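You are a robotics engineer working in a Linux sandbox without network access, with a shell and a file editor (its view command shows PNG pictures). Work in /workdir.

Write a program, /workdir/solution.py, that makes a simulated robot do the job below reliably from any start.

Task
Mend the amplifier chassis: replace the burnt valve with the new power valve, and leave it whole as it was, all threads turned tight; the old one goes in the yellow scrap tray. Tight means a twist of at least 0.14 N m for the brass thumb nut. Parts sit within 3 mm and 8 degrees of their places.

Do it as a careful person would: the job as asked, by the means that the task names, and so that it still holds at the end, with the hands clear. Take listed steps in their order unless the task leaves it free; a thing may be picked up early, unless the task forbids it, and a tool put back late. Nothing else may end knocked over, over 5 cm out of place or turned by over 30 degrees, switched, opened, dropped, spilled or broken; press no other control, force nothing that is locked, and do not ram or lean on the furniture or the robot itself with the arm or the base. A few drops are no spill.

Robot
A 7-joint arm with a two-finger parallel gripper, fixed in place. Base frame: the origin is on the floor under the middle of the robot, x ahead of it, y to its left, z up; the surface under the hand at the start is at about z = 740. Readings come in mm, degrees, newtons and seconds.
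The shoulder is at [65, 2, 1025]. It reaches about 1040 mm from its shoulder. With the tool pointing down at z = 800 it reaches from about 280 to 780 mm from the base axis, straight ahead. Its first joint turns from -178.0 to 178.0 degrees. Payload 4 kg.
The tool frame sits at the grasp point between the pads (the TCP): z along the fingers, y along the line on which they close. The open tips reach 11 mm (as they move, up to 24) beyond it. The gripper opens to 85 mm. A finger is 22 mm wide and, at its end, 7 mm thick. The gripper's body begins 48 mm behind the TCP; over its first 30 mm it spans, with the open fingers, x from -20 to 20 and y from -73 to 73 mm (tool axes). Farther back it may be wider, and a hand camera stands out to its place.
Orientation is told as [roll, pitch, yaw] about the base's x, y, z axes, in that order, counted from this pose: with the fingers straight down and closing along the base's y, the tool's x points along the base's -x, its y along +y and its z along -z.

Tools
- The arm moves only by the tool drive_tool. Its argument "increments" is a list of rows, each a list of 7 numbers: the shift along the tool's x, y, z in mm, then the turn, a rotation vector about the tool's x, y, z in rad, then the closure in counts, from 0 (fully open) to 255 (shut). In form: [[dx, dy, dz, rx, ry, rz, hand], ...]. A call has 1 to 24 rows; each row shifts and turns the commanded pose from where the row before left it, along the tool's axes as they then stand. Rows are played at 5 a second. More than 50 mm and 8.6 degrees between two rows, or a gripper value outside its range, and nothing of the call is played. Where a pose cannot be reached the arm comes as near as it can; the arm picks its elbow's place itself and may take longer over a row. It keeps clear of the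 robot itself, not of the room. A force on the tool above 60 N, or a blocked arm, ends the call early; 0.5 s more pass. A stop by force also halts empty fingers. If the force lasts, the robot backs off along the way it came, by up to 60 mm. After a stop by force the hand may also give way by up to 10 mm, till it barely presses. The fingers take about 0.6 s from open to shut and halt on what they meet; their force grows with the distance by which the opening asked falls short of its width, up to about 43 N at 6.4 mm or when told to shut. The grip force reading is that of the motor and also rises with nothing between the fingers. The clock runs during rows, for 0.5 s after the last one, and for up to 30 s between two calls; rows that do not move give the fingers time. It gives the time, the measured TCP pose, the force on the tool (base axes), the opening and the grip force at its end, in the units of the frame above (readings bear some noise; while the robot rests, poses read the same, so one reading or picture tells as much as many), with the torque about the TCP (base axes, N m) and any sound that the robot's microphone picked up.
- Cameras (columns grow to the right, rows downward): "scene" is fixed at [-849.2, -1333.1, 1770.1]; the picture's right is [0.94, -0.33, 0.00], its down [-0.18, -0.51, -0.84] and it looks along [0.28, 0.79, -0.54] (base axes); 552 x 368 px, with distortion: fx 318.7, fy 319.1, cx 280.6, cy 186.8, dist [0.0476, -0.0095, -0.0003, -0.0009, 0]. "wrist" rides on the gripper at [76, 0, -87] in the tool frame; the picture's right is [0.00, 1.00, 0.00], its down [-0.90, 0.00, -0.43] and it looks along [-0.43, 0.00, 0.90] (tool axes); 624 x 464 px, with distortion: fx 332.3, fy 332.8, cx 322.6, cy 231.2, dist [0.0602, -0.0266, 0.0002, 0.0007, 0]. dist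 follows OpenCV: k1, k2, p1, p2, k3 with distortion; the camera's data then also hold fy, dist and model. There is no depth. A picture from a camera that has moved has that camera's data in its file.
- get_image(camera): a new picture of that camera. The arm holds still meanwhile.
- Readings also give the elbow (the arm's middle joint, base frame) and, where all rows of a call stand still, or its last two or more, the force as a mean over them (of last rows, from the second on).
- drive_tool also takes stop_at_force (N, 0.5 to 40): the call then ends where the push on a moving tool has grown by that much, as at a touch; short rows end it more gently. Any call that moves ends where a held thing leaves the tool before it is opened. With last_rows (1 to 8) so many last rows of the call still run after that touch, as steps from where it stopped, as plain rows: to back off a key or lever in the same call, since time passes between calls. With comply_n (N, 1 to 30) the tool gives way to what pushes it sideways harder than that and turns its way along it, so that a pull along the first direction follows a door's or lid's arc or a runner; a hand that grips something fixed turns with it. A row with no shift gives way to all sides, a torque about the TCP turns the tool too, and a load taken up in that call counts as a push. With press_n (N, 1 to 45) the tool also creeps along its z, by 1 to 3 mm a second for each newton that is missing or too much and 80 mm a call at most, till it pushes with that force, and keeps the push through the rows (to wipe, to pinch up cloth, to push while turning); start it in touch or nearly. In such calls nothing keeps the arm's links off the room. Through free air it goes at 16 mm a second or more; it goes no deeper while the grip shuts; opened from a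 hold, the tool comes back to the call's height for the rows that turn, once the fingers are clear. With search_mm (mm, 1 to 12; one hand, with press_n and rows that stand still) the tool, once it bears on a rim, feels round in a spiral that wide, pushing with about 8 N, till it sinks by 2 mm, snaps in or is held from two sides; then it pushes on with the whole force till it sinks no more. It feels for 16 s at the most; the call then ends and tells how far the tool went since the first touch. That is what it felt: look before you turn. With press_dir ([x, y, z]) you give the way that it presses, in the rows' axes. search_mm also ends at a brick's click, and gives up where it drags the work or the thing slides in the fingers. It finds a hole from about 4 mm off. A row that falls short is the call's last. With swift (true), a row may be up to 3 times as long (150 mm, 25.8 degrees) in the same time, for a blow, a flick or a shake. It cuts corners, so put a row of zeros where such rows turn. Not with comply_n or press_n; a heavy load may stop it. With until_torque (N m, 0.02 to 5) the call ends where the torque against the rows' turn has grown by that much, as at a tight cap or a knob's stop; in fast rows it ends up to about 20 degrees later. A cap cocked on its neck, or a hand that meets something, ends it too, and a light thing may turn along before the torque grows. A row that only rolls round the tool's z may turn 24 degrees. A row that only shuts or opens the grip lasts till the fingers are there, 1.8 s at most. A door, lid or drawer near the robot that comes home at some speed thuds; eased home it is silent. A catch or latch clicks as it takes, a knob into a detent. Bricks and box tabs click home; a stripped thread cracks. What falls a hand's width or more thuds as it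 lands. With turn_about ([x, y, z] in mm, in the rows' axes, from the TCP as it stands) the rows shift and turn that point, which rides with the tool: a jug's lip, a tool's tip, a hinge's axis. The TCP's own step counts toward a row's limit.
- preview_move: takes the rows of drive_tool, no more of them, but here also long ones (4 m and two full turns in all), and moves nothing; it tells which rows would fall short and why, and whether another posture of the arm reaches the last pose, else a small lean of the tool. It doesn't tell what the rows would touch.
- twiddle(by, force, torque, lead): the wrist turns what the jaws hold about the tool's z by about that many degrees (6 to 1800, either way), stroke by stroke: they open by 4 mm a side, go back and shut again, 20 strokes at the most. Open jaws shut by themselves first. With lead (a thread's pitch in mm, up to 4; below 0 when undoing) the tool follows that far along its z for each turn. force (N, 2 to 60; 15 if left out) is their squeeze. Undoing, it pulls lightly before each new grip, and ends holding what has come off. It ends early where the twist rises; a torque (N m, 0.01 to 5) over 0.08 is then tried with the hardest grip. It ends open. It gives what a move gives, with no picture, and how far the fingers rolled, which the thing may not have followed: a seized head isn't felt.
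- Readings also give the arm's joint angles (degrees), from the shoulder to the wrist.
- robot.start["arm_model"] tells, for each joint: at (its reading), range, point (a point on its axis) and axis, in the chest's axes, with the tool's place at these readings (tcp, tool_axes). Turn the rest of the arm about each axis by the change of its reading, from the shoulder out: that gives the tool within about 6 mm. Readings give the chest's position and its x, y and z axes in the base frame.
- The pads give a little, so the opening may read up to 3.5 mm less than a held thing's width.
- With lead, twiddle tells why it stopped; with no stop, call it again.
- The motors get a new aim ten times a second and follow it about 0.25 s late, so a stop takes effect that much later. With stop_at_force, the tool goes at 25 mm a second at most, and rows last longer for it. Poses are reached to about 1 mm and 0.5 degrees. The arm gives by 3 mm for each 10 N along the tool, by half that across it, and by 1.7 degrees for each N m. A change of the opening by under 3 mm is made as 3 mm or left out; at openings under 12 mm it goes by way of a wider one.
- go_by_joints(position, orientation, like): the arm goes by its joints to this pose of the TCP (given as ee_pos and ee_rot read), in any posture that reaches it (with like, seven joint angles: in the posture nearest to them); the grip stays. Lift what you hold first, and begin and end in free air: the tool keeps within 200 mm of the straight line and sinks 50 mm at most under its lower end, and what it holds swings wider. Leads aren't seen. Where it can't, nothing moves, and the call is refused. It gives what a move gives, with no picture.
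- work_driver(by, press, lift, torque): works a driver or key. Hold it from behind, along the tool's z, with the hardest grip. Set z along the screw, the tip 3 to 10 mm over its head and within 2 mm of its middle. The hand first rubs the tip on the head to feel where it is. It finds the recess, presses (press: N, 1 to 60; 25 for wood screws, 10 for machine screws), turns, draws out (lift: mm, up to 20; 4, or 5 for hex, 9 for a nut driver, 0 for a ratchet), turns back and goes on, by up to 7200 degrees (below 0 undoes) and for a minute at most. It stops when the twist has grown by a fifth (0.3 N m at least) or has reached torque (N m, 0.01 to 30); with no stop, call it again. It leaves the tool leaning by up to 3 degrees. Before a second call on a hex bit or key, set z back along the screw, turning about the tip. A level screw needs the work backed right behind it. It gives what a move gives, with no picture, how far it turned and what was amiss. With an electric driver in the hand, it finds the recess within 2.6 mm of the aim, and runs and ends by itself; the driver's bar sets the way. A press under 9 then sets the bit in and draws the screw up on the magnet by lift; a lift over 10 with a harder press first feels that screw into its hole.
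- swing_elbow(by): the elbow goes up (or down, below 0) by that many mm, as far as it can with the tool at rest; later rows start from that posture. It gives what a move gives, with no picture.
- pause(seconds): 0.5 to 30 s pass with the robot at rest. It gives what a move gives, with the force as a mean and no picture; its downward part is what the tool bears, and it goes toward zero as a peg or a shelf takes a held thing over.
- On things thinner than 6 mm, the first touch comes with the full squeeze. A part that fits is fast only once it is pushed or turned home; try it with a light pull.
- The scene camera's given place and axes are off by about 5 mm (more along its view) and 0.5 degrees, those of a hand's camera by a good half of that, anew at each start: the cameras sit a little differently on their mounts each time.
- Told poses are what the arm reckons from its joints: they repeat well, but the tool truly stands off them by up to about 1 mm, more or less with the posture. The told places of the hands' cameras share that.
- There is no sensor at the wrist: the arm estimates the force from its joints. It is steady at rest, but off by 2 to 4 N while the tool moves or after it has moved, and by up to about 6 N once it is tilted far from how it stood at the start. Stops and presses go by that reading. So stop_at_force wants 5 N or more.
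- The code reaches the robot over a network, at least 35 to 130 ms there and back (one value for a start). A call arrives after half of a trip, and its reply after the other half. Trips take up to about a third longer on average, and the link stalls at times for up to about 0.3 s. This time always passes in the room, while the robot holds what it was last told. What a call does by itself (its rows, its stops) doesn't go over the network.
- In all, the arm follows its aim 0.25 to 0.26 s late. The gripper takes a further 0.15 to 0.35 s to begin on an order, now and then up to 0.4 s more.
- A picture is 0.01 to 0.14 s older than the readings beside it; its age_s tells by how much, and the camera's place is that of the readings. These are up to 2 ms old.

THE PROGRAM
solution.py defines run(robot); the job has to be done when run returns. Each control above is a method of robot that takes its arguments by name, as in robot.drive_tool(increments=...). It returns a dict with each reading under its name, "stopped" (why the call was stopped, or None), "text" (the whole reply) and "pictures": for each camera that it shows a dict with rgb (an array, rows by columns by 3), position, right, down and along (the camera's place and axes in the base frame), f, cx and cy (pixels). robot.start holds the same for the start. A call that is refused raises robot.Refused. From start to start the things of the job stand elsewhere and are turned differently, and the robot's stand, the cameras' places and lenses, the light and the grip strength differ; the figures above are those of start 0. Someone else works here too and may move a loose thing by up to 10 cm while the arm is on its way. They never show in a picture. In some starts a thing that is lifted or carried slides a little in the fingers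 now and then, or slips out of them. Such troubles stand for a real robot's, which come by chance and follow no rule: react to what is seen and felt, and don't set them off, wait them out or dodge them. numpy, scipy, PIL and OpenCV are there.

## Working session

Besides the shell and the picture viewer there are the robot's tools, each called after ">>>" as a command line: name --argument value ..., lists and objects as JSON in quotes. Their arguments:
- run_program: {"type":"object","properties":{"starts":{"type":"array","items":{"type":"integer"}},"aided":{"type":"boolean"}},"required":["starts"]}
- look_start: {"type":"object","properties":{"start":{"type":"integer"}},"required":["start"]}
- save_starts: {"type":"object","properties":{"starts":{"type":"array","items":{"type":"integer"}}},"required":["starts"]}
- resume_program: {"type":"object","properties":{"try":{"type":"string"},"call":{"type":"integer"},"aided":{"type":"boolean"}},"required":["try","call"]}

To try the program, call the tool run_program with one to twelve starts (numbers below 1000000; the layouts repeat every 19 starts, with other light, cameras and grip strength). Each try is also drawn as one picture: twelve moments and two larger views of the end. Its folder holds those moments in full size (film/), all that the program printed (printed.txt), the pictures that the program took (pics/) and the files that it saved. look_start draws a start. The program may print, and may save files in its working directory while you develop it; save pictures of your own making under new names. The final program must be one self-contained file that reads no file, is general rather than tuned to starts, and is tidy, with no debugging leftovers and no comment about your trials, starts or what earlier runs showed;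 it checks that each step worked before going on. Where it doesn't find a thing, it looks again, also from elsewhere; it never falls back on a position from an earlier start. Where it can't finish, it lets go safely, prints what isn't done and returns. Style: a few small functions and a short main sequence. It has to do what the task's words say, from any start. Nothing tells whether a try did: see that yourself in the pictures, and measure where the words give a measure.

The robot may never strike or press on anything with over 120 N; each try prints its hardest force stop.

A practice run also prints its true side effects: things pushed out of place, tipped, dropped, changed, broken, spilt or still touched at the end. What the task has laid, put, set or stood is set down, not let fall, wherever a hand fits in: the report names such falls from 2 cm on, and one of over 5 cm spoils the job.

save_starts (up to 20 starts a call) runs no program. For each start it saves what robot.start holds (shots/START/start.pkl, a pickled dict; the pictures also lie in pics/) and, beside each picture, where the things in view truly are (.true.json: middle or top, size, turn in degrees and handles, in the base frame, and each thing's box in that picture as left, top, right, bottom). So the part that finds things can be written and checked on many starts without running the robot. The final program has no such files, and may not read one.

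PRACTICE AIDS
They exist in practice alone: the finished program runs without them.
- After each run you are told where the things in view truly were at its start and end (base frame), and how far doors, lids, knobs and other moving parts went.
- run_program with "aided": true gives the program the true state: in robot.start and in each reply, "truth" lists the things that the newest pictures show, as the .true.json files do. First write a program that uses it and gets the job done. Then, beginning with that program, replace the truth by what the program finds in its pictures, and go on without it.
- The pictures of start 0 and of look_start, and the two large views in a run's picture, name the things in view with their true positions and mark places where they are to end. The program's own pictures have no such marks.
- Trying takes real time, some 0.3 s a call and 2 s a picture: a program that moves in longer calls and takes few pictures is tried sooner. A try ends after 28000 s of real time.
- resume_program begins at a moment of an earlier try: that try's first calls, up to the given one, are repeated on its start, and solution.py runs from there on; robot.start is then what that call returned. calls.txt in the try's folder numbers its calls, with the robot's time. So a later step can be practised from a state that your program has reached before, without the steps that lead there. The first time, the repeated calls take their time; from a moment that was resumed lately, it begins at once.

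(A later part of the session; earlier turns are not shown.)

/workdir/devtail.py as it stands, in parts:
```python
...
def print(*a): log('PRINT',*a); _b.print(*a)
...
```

>>> run_program --starts '[343,345,346,348,349,350,351,352,353,354,355]' --aided false

```text
start 343: the program ran to its end; ended at 1007 s after 310 calls; force stops 0; side effects: none; picture: runs/041_start343/film.png
truly, at the start (base frame, mm): amplifier chassis middle [253.0, 487.0, 829.0], turned -16.0 degrees; red valve guard middle [247.0, 465.0, 885.0], turned -16.0 degrees; power valve middle [220.0, 473.0, 841.0], turned -16.0 degrees; power valve middle [460.0, 620.0, 765.0], turned 100.0 degrees; brass thumb nut middle [179.0, 484.0, 900.0], turned -16.0 degrees; brass thumb nut middle [314.0, 446.0, 900.0], turned -16.0 degrees; burnt valve middle [274.0, 458.0, 841.0], turned -16.0 degrees; yellow scrap tray inside top [482.0, 441.0, 754.0], turned 0.0 degrees
truly, at the end (base frame, mm): amplifier chassis middle [253.0, 487.0, 829.0], turned -15.0 degrees; red valve guard middle [247.0, 466.0, 885.0], turned -16.0 degrees; power valve middle [220.0, 473.0, 841.0], turned -15.0 degrees; power valve middle [274.0, 458.0, 841.0], turned -15.0 degrees; brass thumb nut middle [180.0, 484.0, 900.0], turned 125.0 degrees; brass thumb nut middle [315.0, 447.0, 900.0], turned 107.0 degrees; burnt valve middle [488.0, 440.0, 769.0], turned -111.0 degrees; yellow scrap tray inside top [482.0, 441.0, 754.0], turned 0.0 degrees; amplifier board middle [261.0, 517.0, 753.0], turned 0.0 degrees; yellow scrap tray middle [482.0, 441.0, 762.0], turned 0.0 degrees; amplifier leaflet middle [162.0, 830.0, 873.0], turned 5.0 degrees
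truly, parts that move: brown carton right bottom flap turns from 90 (shut) to 0 (open) degrees: 1 at the start, 1 to 1 on the way, 1 at the end; brown carton front bottom flap turns from 90 (shut) to 0 (open) degrees: 0.2 at the start, 0.2 to 0.2 on the way, 0.2 at the end
The amplifier is mended.

start 345: the program ran to its end; ended at 1128 s after 397 calls; force stops 0; side effects: none; picture: runs/041_start345/film.png
truly, at the start (base frame, mm): amplifier chassis middle [302.0, -509.0, 829.0], turned -139.0 degrees; red valve guard middle [288.0, -492.0, 885.0], turned -139.0 degrees; power valve middle [309.0, -474.0, 841.0], turned -139.0 degrees; power valve middle [189.0, -760.0, 765.0], turned 56.0 degrees; brass thumb nut middle [340.0, -446.0, 900.0], turned -139.0 degrees; brass thumb nut middle [235.0, -539.0, 900.0], turned -139.0 degrees; burnt valve middle [267.0, -511.0, 841.0], turned -139.0 degrees; yellow scrap tray inside top [66.0, -621.0, 754.0], turned -136.0 degrees
truly, at the end (base frame, mm): amplifier chassis middle [303.0, -509.0, 829.0], turned -139.0 degrees; red valve guard middle [288.0, -493.0, 885.0], turned -139.0 degrees; power valve middle [309.0, -474.0, 841.0], turned -139.0 degrees; power valve middle [267.0, -510.0, 841.0], turned -139.0 degrees; brass thumb nut middle [340.0, -446.0, 900.0], turned -170.0 degrees; brass thumb nut middle [235.0, -538.0, 900.0], turned -138.0 degrees; burnt valve middle [75.0, -620.0, 769.0], turned -35.0 degrees; yellow scrap tray inside top [67.0, -621.0, 754.0], turned -136.0 degrees; amplifier board middle [278.0, -519.0, 753.0], turned -136.0 degrees; amplifier leaflet middle [440.0, -743.0, 873.0], turned -136.0 degrees; yellow scrap tray middle [67.0, -621.0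, 762.0], turned -136.0 degrees
The amplifier is mended.

start 346: the program ran to its end; ended at 908 s after 268 calls; force stops 0; side effects: none; picture: runs/041_start346/film.png
truly, at the start (base frame, mm): amplifier chassis middle [471.0, -506.0, 829.0], turned -178.0 degrees; red valve guard middle [470.0, -484.0, 885.0], turned -178.0 degrees; power valve middle [498.0, -482.0, 841.0], turned -178.0 degrees; power valve middle [223.0, -514.0, 798.0], turned -180.0 degrees; brass thumb nut middle [540.0, -481.0, 900.0], turned -178.0 degrees; brass thumb nut middle [400.0, -486.0, 900.0], turned -178.0 degrees; burnt valve middle [442.0, -485.0, 841.0], turned -178.0 degrees; yellow scrap tray inside top [205.0, -379.0, 754.0], turned -180.0 degrees; yellow scrap tray middle [205.0, -379.0, 762.0], turned -180.0 degrees
truly, at the end (base frame, mm): amplifier chassis middle [471.0, -506.0, 829.0], turned -178.0 degrees; red valve guard middle [470.0, -483.0, 885.0], turned -178.0 degrees; power valve middle [498.0, -482.0, 841.0], turned -178.0 degrees; power valve middle [442.0, -483.0, 842.0], turned -178.0 degrees; brass thumb nut middle [540.0, -481.0, 900.0], turned 153.0 degrees; brass thumb nut middle [400.0, -486.0, 900.0], turned -126.0 degrees; burnt valve middle [202.0, -385.0, 769.0], turned 99.0 degrees; yellow scrap tray inside top [205.0, -379.0, 754.0], turned -180.0 degrees; amplifier board middle [427.0, -454.0, 753.0], turned -180.0 degrees; amplifier leaflet middle [447.0, -726.0, 873.0], turned -179.0 degrees; yellow scrap tray middle [205.0, -379.0, 762.0], turned -180.0 degrees
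truly, parts that move: brown carton left bottom flap turns from 90 (shut) to 0 (open) degrees: -1.1 at the start, -1.1 to -1.1 on the way, -1.1 at the end; brown carton front bottom flap turns from 90 (shut) to 0 (open) degrees: 0.2 at the start, 0.2 to 0.2 on the way, 0.2 at the end; brown carton right bottom flap turns from 90 (shut) to 0 (open) degrees: 1 at the start, 1 to 1 on the way, 1 at the end
The amplifier is mended.

start 348: the program ran to its end; ended at 2042 s after 574 calls; force stops 0; side effects: none; picture: runs/041_start348/film.png
truly, at the start (base frame, mm): amplifier chassis middle [153.0, 527.0, 829.0], turned -43.0 degrees; red valve guard middle [138.0, 510.0, 885.0], turned -43.0 degrees; power valve middle [117.0, 529.0, 841.0], turned -43.0 degrees; power valve middle [437.0, 469.0, 765.0], turned 33.0 degrees; burnt valve middle [158.0, 491.0, 841.0], turned -43.0 degrees; yellow scrap tray inside top [339.0, 355.0, 754.0], turned 122.0 degrees; yellow scrap tray middle [339.0, 355.0, 762.0], turned 122.0 degrees
truly, at the end (base frame, mm): amplifier chassis middle [153.0, 528.0, 829.0], turned -43.0 degrees; red valve guard middle [138.0, 511.0, 885.0], turned -43.0 degrees; power valve middle [117.0, 530.0, 841.0], turned -43.0 degrees; power valve middle [158.0, 492.0, 841.0], turned -43.0 degrees; brass thumb nut middle [87.0, 559.0, 900.0], turned -28.0 degrees; brass thumb nut middle [189.0, 464.0, 900.0], turned 5.0 degrees; burnt valve middle [342.0, 356.0, 769.0], turned -137.0 degrees; yellow scrap tray inside top [340.0, 356.0, 754.0], turned 122.0 degrees; amplifier board middle [208.0, 549.0, 753.0], turned -48.0 degrees; yellow scrap tray middle [340.0, 356.0, 762.0], turned 122.0 degrees; amplifier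 leaflet middle [417.0, 749.0, 873.0], turned -42.0 degrees
Trouble: the right nut was not found.
The amplifier is mended.

start 349: the program ran to its end; ended at 1154 s after 366 calls; force stops 0; side effects: none; picture: runs/041_start349/film.png
truly, at the start (base frame, mm): amplifier chassis middle [318.0, -514.0, 829.0], turned -110.0 degrees; red valve guard middle [296.0, -506.0, 885.0], turned -110.0 degrees; power valve middle [306.0, -480.0, 841.0], turned -110.0 degrees; power valve middle [168.0, -760.0, 798.0], turned -133.0 degrees; brass thumb nut middle [321.0, -440.0, 900.0], turned -110.0 degrees; burnt valve middle [287.0, -532.0, 841.0], turned -110.0 degrees; yellow scrap tray inside top [57.0, -681.0, 754.0], turned -133.0 degrees
truly, at the end (base frame, mm): amplifier chassis middle [318.0, -514.0, 829.0], turned -110.0 degrees; red valve guard middle [297.0, -506.0, 885.0], turned -111.0 degrees; power valve middle [307.0, -480.0, 841.0], turned -110.0 degrees; power valve middle [287.0, -532.0, 841.0], turned -110.0 degrees; brass thumb nut middle [321.0, -440.0, 900.0], turned -116.0 degrees; brass thumb nut middle [273.0, -572.0, 900.0], turned -64.0 degrees; burnt valve middle [63.0, -676.0, 769.0], turned -33.0 degrees; yellow scrap tray inside top [58.0, -681.0, 754.0], turned -133.0 degrees; amplifier board middle [264.0, -569.0, 753.0], turned -133.0 degrees; amplifier leaflet middle [527.0, -705.0, 873.0], turned -132.0 degrees; yellow scrap tray middle [58.0, -681.0, 762.0], turned -133.0 degrees
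truly, parts that move: brown carton left bottom flap turns from 90 (shut) to 0 (open) degrees: -1.1 at the start, -1.1 to -1.1 on the way, -1.1 at the end; brown carton right bottom flap turns from 90 (shut) to 0 (open) degrees: 1 at the start, 1 to 1 on the way, 1 at the end
Trouble: the guard slipped out of the fingers.
Trouble: the right nut is not where it should be.
The amplifier is mended.

start 350: the program ran to its end; ended at 1069 s after 354 calls; force stops 0; side effects: none; picture: runs/041_start350/film.png
truly, at the start (base frame, mm): amplifier chassis middle [512.0, 375.0, 829.0], turned -14.0 degrees; red valve guard middle [506.0, 353.0, 885.0], turned -14.0 degrees; power valve middle [479.0, 360.0, 841.0], turned -14.0 degrees; power valve middle [809.0, 246.0, 765.0], turned 26.0 degrees; brass thumb nut middle [438.0, 370.0, 900.0], turned -14.0 degrees; brass thumb nut middle [574.0, 336.0, 900.0], turned -14.0 degrees; burnt valve middle [533.0, 347.0, 841.0], turned -14.0 degrees; yellow scrap tray inside top [675.0, 119.0, 754.0], turned -45.0 degrees; yellow scrap tray middle [675.0, 119.0, 762.0], turned -45.0 degrees
truly, at the end (base frame, mm): amplifier chassis middle [512.0, 376.0, 829.0], turned -14.0 degrees; red valve guard middle [507.0, 354.0, 885.0], turned -14.0 degrees; power valve middle [480.0, 361.0, 841.0], turned -14.0 degrees; power valve middle [534.0, 348.0, 841.0], turned -14.0 degrees; brass thumb nut middle [439.0, 371.0, 900.0], turned -36.0 degrees; brass thumb nut middle [575.0, 337.0, 900.0], turned -49.0 degrees; burnt valve middle [674.0, 124.0, 769.0], turned 36.0 degrees; yellow scrap tray inside top [676.0, 120.0, 754.0], turned -45.0 degrees; amplifier board middle [572.0, 330.0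, 753.0], turned -45.0 degrees; amplifier leaflet middle [803.0, 502.0, 873.0], turned -51.0 degrees; yellow scrap tray middle [676.0, 120.0, 762.0], turned -45.0 degrees
truly, parts that move: brown carton right bottom flap turns from 90 (shut) to 0 (open) degrees: 1 at the start, 1 to 1 on the way, 1 at the end
Trouble: the right nut is not where it should be.
The amplifier is mended.

start 351: the program ran to its end; ended at 904 s after 309 calls; force stops 0; side effects: none; picture: runs/041_start351/film.png
truly, at the start (base frame, mm): amplifier chassis middle [388.0, 383.0, 829.0], turned -28.0 degrees; red valve guard middle [378.0, 363.0, 885.0], turned -28.0 degrees; power valve middle [353.0, 376.0, 841.0], turned -28.0 degrees; power valve middle [725.0, 301.0, 765.0], turned -5.0 degrees; brass thumb nut middle [440.0, 331.0, 900.0], turned -28.0 degrees; burnt valve middle [402.0, 350.0, 841.0], turned -28.0 degrees; yellow scrap tray inside top [584.0, 168.0, 754.0], turned -42.0 degrees; yellow scrap tray middle [584.0, 168.0, 762.0], turned -42.0 degrees; amplifier board middle [468.0, 371.0, 753.0], turned -42.0 degrees
truly, at the end (base frame, mm): amplifier chassis middle [388.0, 383.0, 829.0], turned -28.0 degrees; red valve guard middle [378.0, 364.0, 885.0], turned -27.0 degrees; power valve middle [353.0, 376.0, 841.0], turned -28.0 degrees; power valve middle [403.0, 351.0, 842.0], turned -28.0 degrees; brass thumb nut middle [316.0, 396.0, 900.0], turned -62.0 degrees; brass thumb nut middle [440.0, 331.0, 900.0], turned -79.0 degrees; burnt valve middle [582.0, 172.0, 769.0], turned 67.0 degrees; yellow scrap tray inside top [585.0, 168.0, 754.0], turned -42.0 degrees; amplifier board middle [468.0, 371.0, 753.0],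 turned -42.0 degrees; yellow scrap tray middle [585.0, 168.0, 762.0], turned -42.0 degrees; amplifier leaflet middle [698.0, 542.0, 873.0], turned -45.0 degrees
Trouble: the left nut does not sit on the guard.
The amplifier is mended.

start 352: the program ran to its end; ended at 823 s after 270 calls; force stops 0; side effects: none; picture: runs/041_start352/film.png
truly, at the start (base frame, mm): amplifier chassis middle [546.0, 173.0, 829.0], turned 7.0 degrees; red valve guard middle [549.0, 151.0, 885.0], turned 7.0 degrees; power valve middle [521.0, 148.0, 841.0], turned 7.0 degrees; power valve middle [775.0, 25.0, 798.0], turned -46.0 degrees; brass thumb nut middle [479.0, 143.0, 900.0], turned 7.0 degrees; brass thumb nut middle [618.0, 159.0, 900.0], turned 7.0 degrees; burnt valve middle [576.0, 154.0, 841.0], turned 7.0 degrees; yellow scrap tray inside top [691.0, -82.0, 754.0], turned -46.0 degrees
truly, at the end (base frame, mm): amplifier chassis middle [545.0, 173.0, 829.0], turned 7.0 degrees; red valve guard middle [547.0, 149.0, 885.0], turned 7.0 degrees; power valve middle [520.0, 147.0, 841.0], turned 7.0 degrees; power valve middle [576.0, 154.0, 841.0], turned 7.0 degrees; brass thumb nut middle [479.0, 142.0, 900.0], turned 108.0 degrees; brass thumb nut middle [618.0, 158.0, 900.0], turned -8.0 degrees; burnt valve middle [684.0, -82.0, 769.0], turned 55.0 degrees; yellow scrap tray inside top [690.0, -82.0, 754.0], turned -45.0 degrees; amplifier board middle [588.0, 129.0, 753.0], turned -45.0 degrees; amplifier leaflet middle [754.0, 361.0, 873.0], turned -49.0 degrees; yellow scrap tray middle [690.0, -82.0, 762.0], turned -45.0 degrees
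truly, parts that move: brown carton right bottom flap turns from 90 (shut) to 0 (open) degrees: 1 at the start, 1 to 1 on the way, 1 at the end
The amplifier is mended.

start 353: the program ran to its end; ended at 1027 s after 362 calls; force stops 0; side effects: none; picture: runs/041_start353/film.png
truly, at the start (base frame, mm): amplifier chassis middle [503.0, 378.0, 829.0], turned -28.0 degrees; red valve guard middle [493.0, 358.0, 885.0], turned -28.0 degrees; power valve middle [468.0, 371.0, 841.0], turned -28.0 degrees; power valve middle [771.0, 251.0, 765.0], turned -152.0 degrees; brass thumb nut middle [431.0, 391.0, 900.0], turned -28.0 degrees; brass thumb nut middle [554.0, 325.0, 900.0], turned -28.0 degrees; burnt valve middle [517.0, 345.0, 841.0], turned -28.0 degrees; yellow scrap tray inside top [634.0, 95.0, 754.0], turned -46.0 degrees
truly, at the end (base frame, mm): amplifier chassis middle [504.0, 378.0, 829.0], turned -28.0 degrees; red valve guard middle [493.0, 358.0, 885.0], turned -28.0 degrees; power valve middle [469.0, 371.0, 841.0], turned -28.0 degrees; power valve middle [518.0, 344.0, 841.0], turned -28.0 degrees; brass thumb nut middle [432.0, 391.0, 900.0], turned -70.0 degrees; brass thumb nut middle [555.0, 325.0, 900.0], turned -60.0 degrees; burnt valve middle [635.0, 102.0, 769.0], turned 35.0 degrees; yellow scrap tray inside top [635.0, 95.0, 754.0], turned -46.0 degrees; amplifier board middle [533.0, 306.0, 753.0], turned -46.0 degrees; amplifier leaflet middle [727.0, 529.0, 873.0], turned -50.0 degrees; yellow scrap tray middle [635.0, 95.0, 762.0], turned -46.0 degrees
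truly, parts that move: brown carton right bottom flap turns from 90 (shut) to 0 (open) degrees: 1 at the start, 1 to 1 on the way, 1 at the end; brown carton left bottom flap turns from 90 (shut) to 0 (open) degrees: -1.1 at the start, -1.1 to -1.1 on the way, -1.1 at the end
The amplifier is mended.

start 354: the program ran to its end; ended at 1111 s after 312 calls; force stops 0; side effects: none; picture: runs/041_start354/film.png
truly, at the start (base frame, mm): amplifier chassis middle [309.0, 468.0, 829.0], turned -54.0 degrees; red valve guard middle [290.0, 454.0, 885.0], turned -54.0 degrees; power valve middle [274.0, 477.0, 841.0], turned -54.0 degrees; power valve middle [585.0, 317.0, 765.0], turned -3.0 degrees; brass thumb nut middle [249.0, 511.0, 900.0], turned -54.0 degrees; brass thumb nut middle [332.0, 398.0, 900.0], turned -54.0 degrees; burnt valve middle [307.0, 432.0, 841.0], turned -54.0 degrees; yellow scrap tray inside top [446.0, 194.0, 754.0], turned -46.0 degrees
truly, at the end (base frame, mm): amplifier chassis middle [308.0, 468.0, 829.0], turned -54.0 degrees; red valve guard middle [290.0, 455.0, 885.0], turned -54.0 degrees; power valve middle [274.0, 477.0, 841.0], turned -54.0 degrees; power valve middle [305.0, 431.0, 842.0], turned -54.0 degrees; brass thumb nut middle [249.0, 511.0, 900.0], turned -51.0 degrees; brass thumb nut middle [332.0, 398.0, 900.0], turned 11.0 degrees; burnt valve middle [442.0, 198.0, 769.0], turned 55.0 degrees; yellow scrap tray inside top [446.0, 194.0, 754.0], turned -46.0 degrees; amplifier board middle [347.0, 407.0, 753.0], turned -46.0 degrees; amplifier leaflet middle [531.0, 641.0, 873.0], turned -40.0 degrees; yellow scrap tray middle [446.0, 194.0, 762.0], turned -46.0 degrees
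Trouble: the right nut does not come off.
The amplifier is mended.

start 355: the program ran to its end; ended at 1071 s after 347 calls; force stops 0; side effects: none; picture: runs/041_start355/film.png
truly, at the start (base frame, mm): amplifier chassis middle [384.0, -478.0, 829.0], turned -143.0 degrees; red valve guard middle [370.0, -460.0, 885.0], turned -143.0 degrees; power valve middle [392.0, -443.0, 841.0], turned -143.0 degrees; power valve middle [215.0, -837.0, 765.0], turned 81.0 degrees; brass thumb nut middle [426.0, -417.0, 900.0], turned -143.0 degrees; brass thumb nut middle [314.0, -502.0, 900.0], turned -143.0 degrees; burnt valve middle [348.0, -477.0, 841.0], turned -143.0 degrees; yellow scrap tray inside top [97.0, -705.0, 754.0], turned -133.0 degrees
truly, at the end (base frame, mm): amplifier chassis middle [384.0, -477.0, 829.0], turned -143.0 degrees; red valve guard middle [370.0, -459.0, 885.0], turned -142.0 degrees; power valve middle [393.0, -442.0, 841.0], turned -143.0 degrees; power valve middle [348.0, -476.0, 841.0], turned -143.0 degrees; brass thumb nut middle [426.0, -417.0, 900.0], turned -81.0 degrees; brass thumb nut middle [315.0, -502.0, 900.0], turned -142.0 degrees; burnt valve middle [99.0, -701.0, 769.0], turned -20.0 degrees; yellow scrap tray inside top [97.0, -705.0, 754.0], turned -133.0 degrees; amplifier board middle [303.0, -593.0, 753.0], turned -133.0 degrees; amplifier leaflet middle [534.0, -764.0, 873.0], turned -136.0 degrees
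Trouble: the burnt valve is not where it should be.
The amplifier is mended.
```

```bash
cd /workdir && md5sum solution.py runs/041_start355/solution.py && cp solution.py solution_final3.py && grep -n "open(\|imwrite\|pickle\|truth" solution.py; python3 - <<'EOF'
import glob,re
for d in sorted(glob.glob('/workdir/runs/041_start*')):
    c=[l.split() for l in open(d+'/calls.txt')]
    c=[(int(x[0]),float(x[1]),x[3]) for x in c if len(x)>3 and x[0].isdigit()]
    s=''.join({'get_image':'I','drive_tool':'D','go_by_joints':'J','twiddle':'T'}.get(x[2],'?') for x in c)
    # picture, settle, touch down, press, rest, picture again
    hits=[(c[m.start()][0],c[m.start()][1],round(c[m.start()+4][1]-c[m.start()+3][1],1),s[m.start():m.start()+11]) for m in re.finditer('(?=IDJDDJI)',s)]
    print(d[-3:],hits)
EOF
```

```text
59ec8eb5e287c7d22a570399c49ba6cb  solution.py
59ec8eb5e287c7d22a570399c49ba6cb  runs/041_start355/solution.py
343 [(191, 615.5, 2.2, 'IDJDDJIDJDD')]
345 [(262, 740.3, 2.1, 'IDJDDJIDJDD')]
346 [(148, 506.2, 2.2, 'IDJDDJIDJDD')]
348 [(317, 1103.6, 2.3, 'IDJDDJIDJDD')]
349 [(149, 441.4, 2.2, 'IDJDDJIDJDD')]
350 [(214, 654.9, 2.2, 'IDJDDJIDJDD')]
351 [(184, 537.4, 2.1, 'IDJDDJIDJDD')]
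352 [(145, 445.3, 2.2, 'IDJDDJIDJDD')]
353 [(233, 645.2, 2.1, 'IDJDDJIDJDD')]
354 [(192, 734.9, 2.2, 'IDJDDJIDJDD')]
355 [(224, 674.1, 2.2, 'IDJDDJIDJDD')]
```

View /workdir/runs/041_start351/film.png

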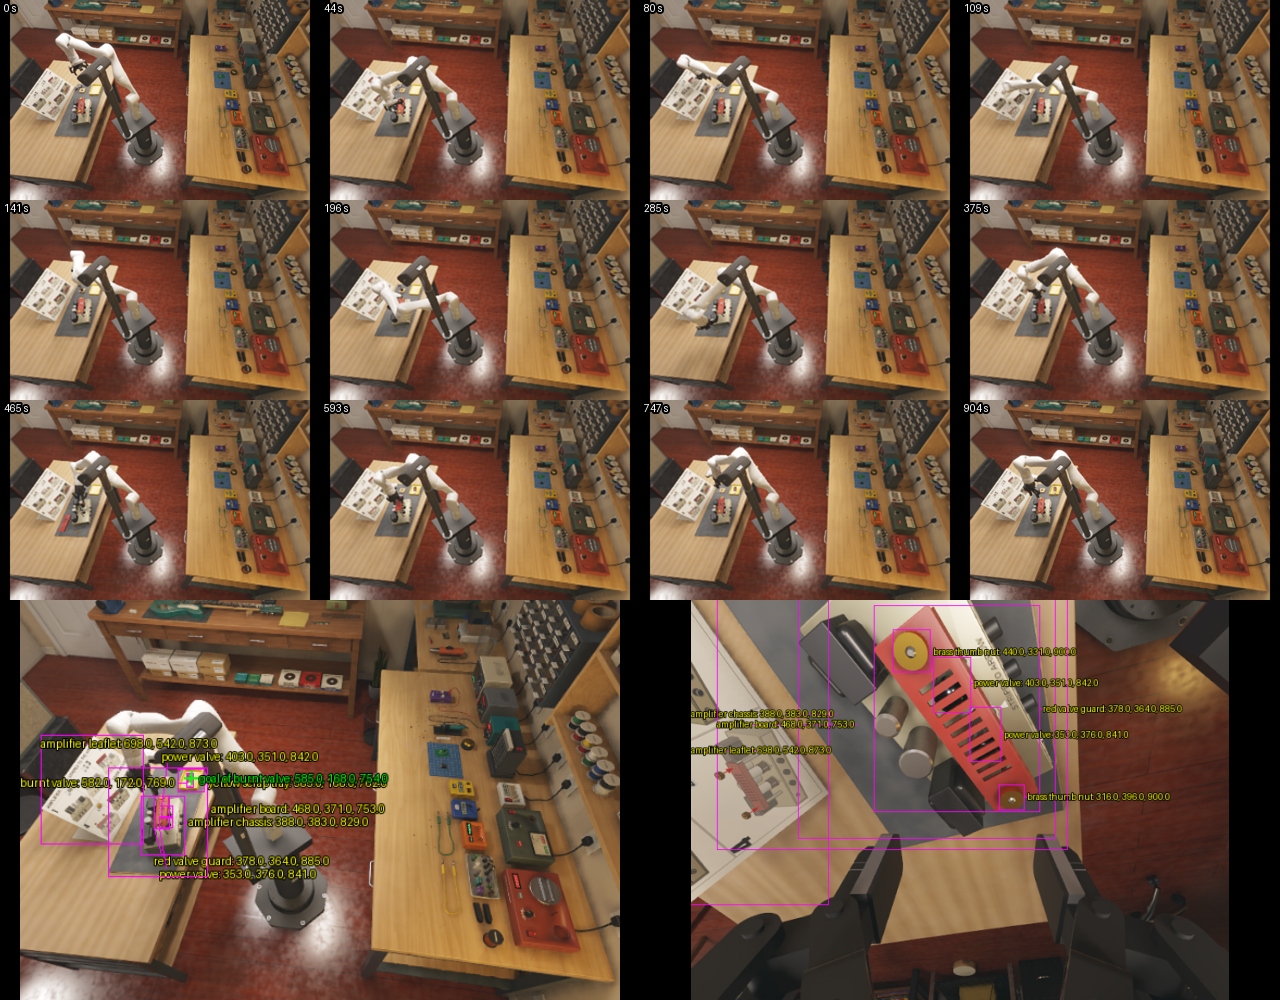

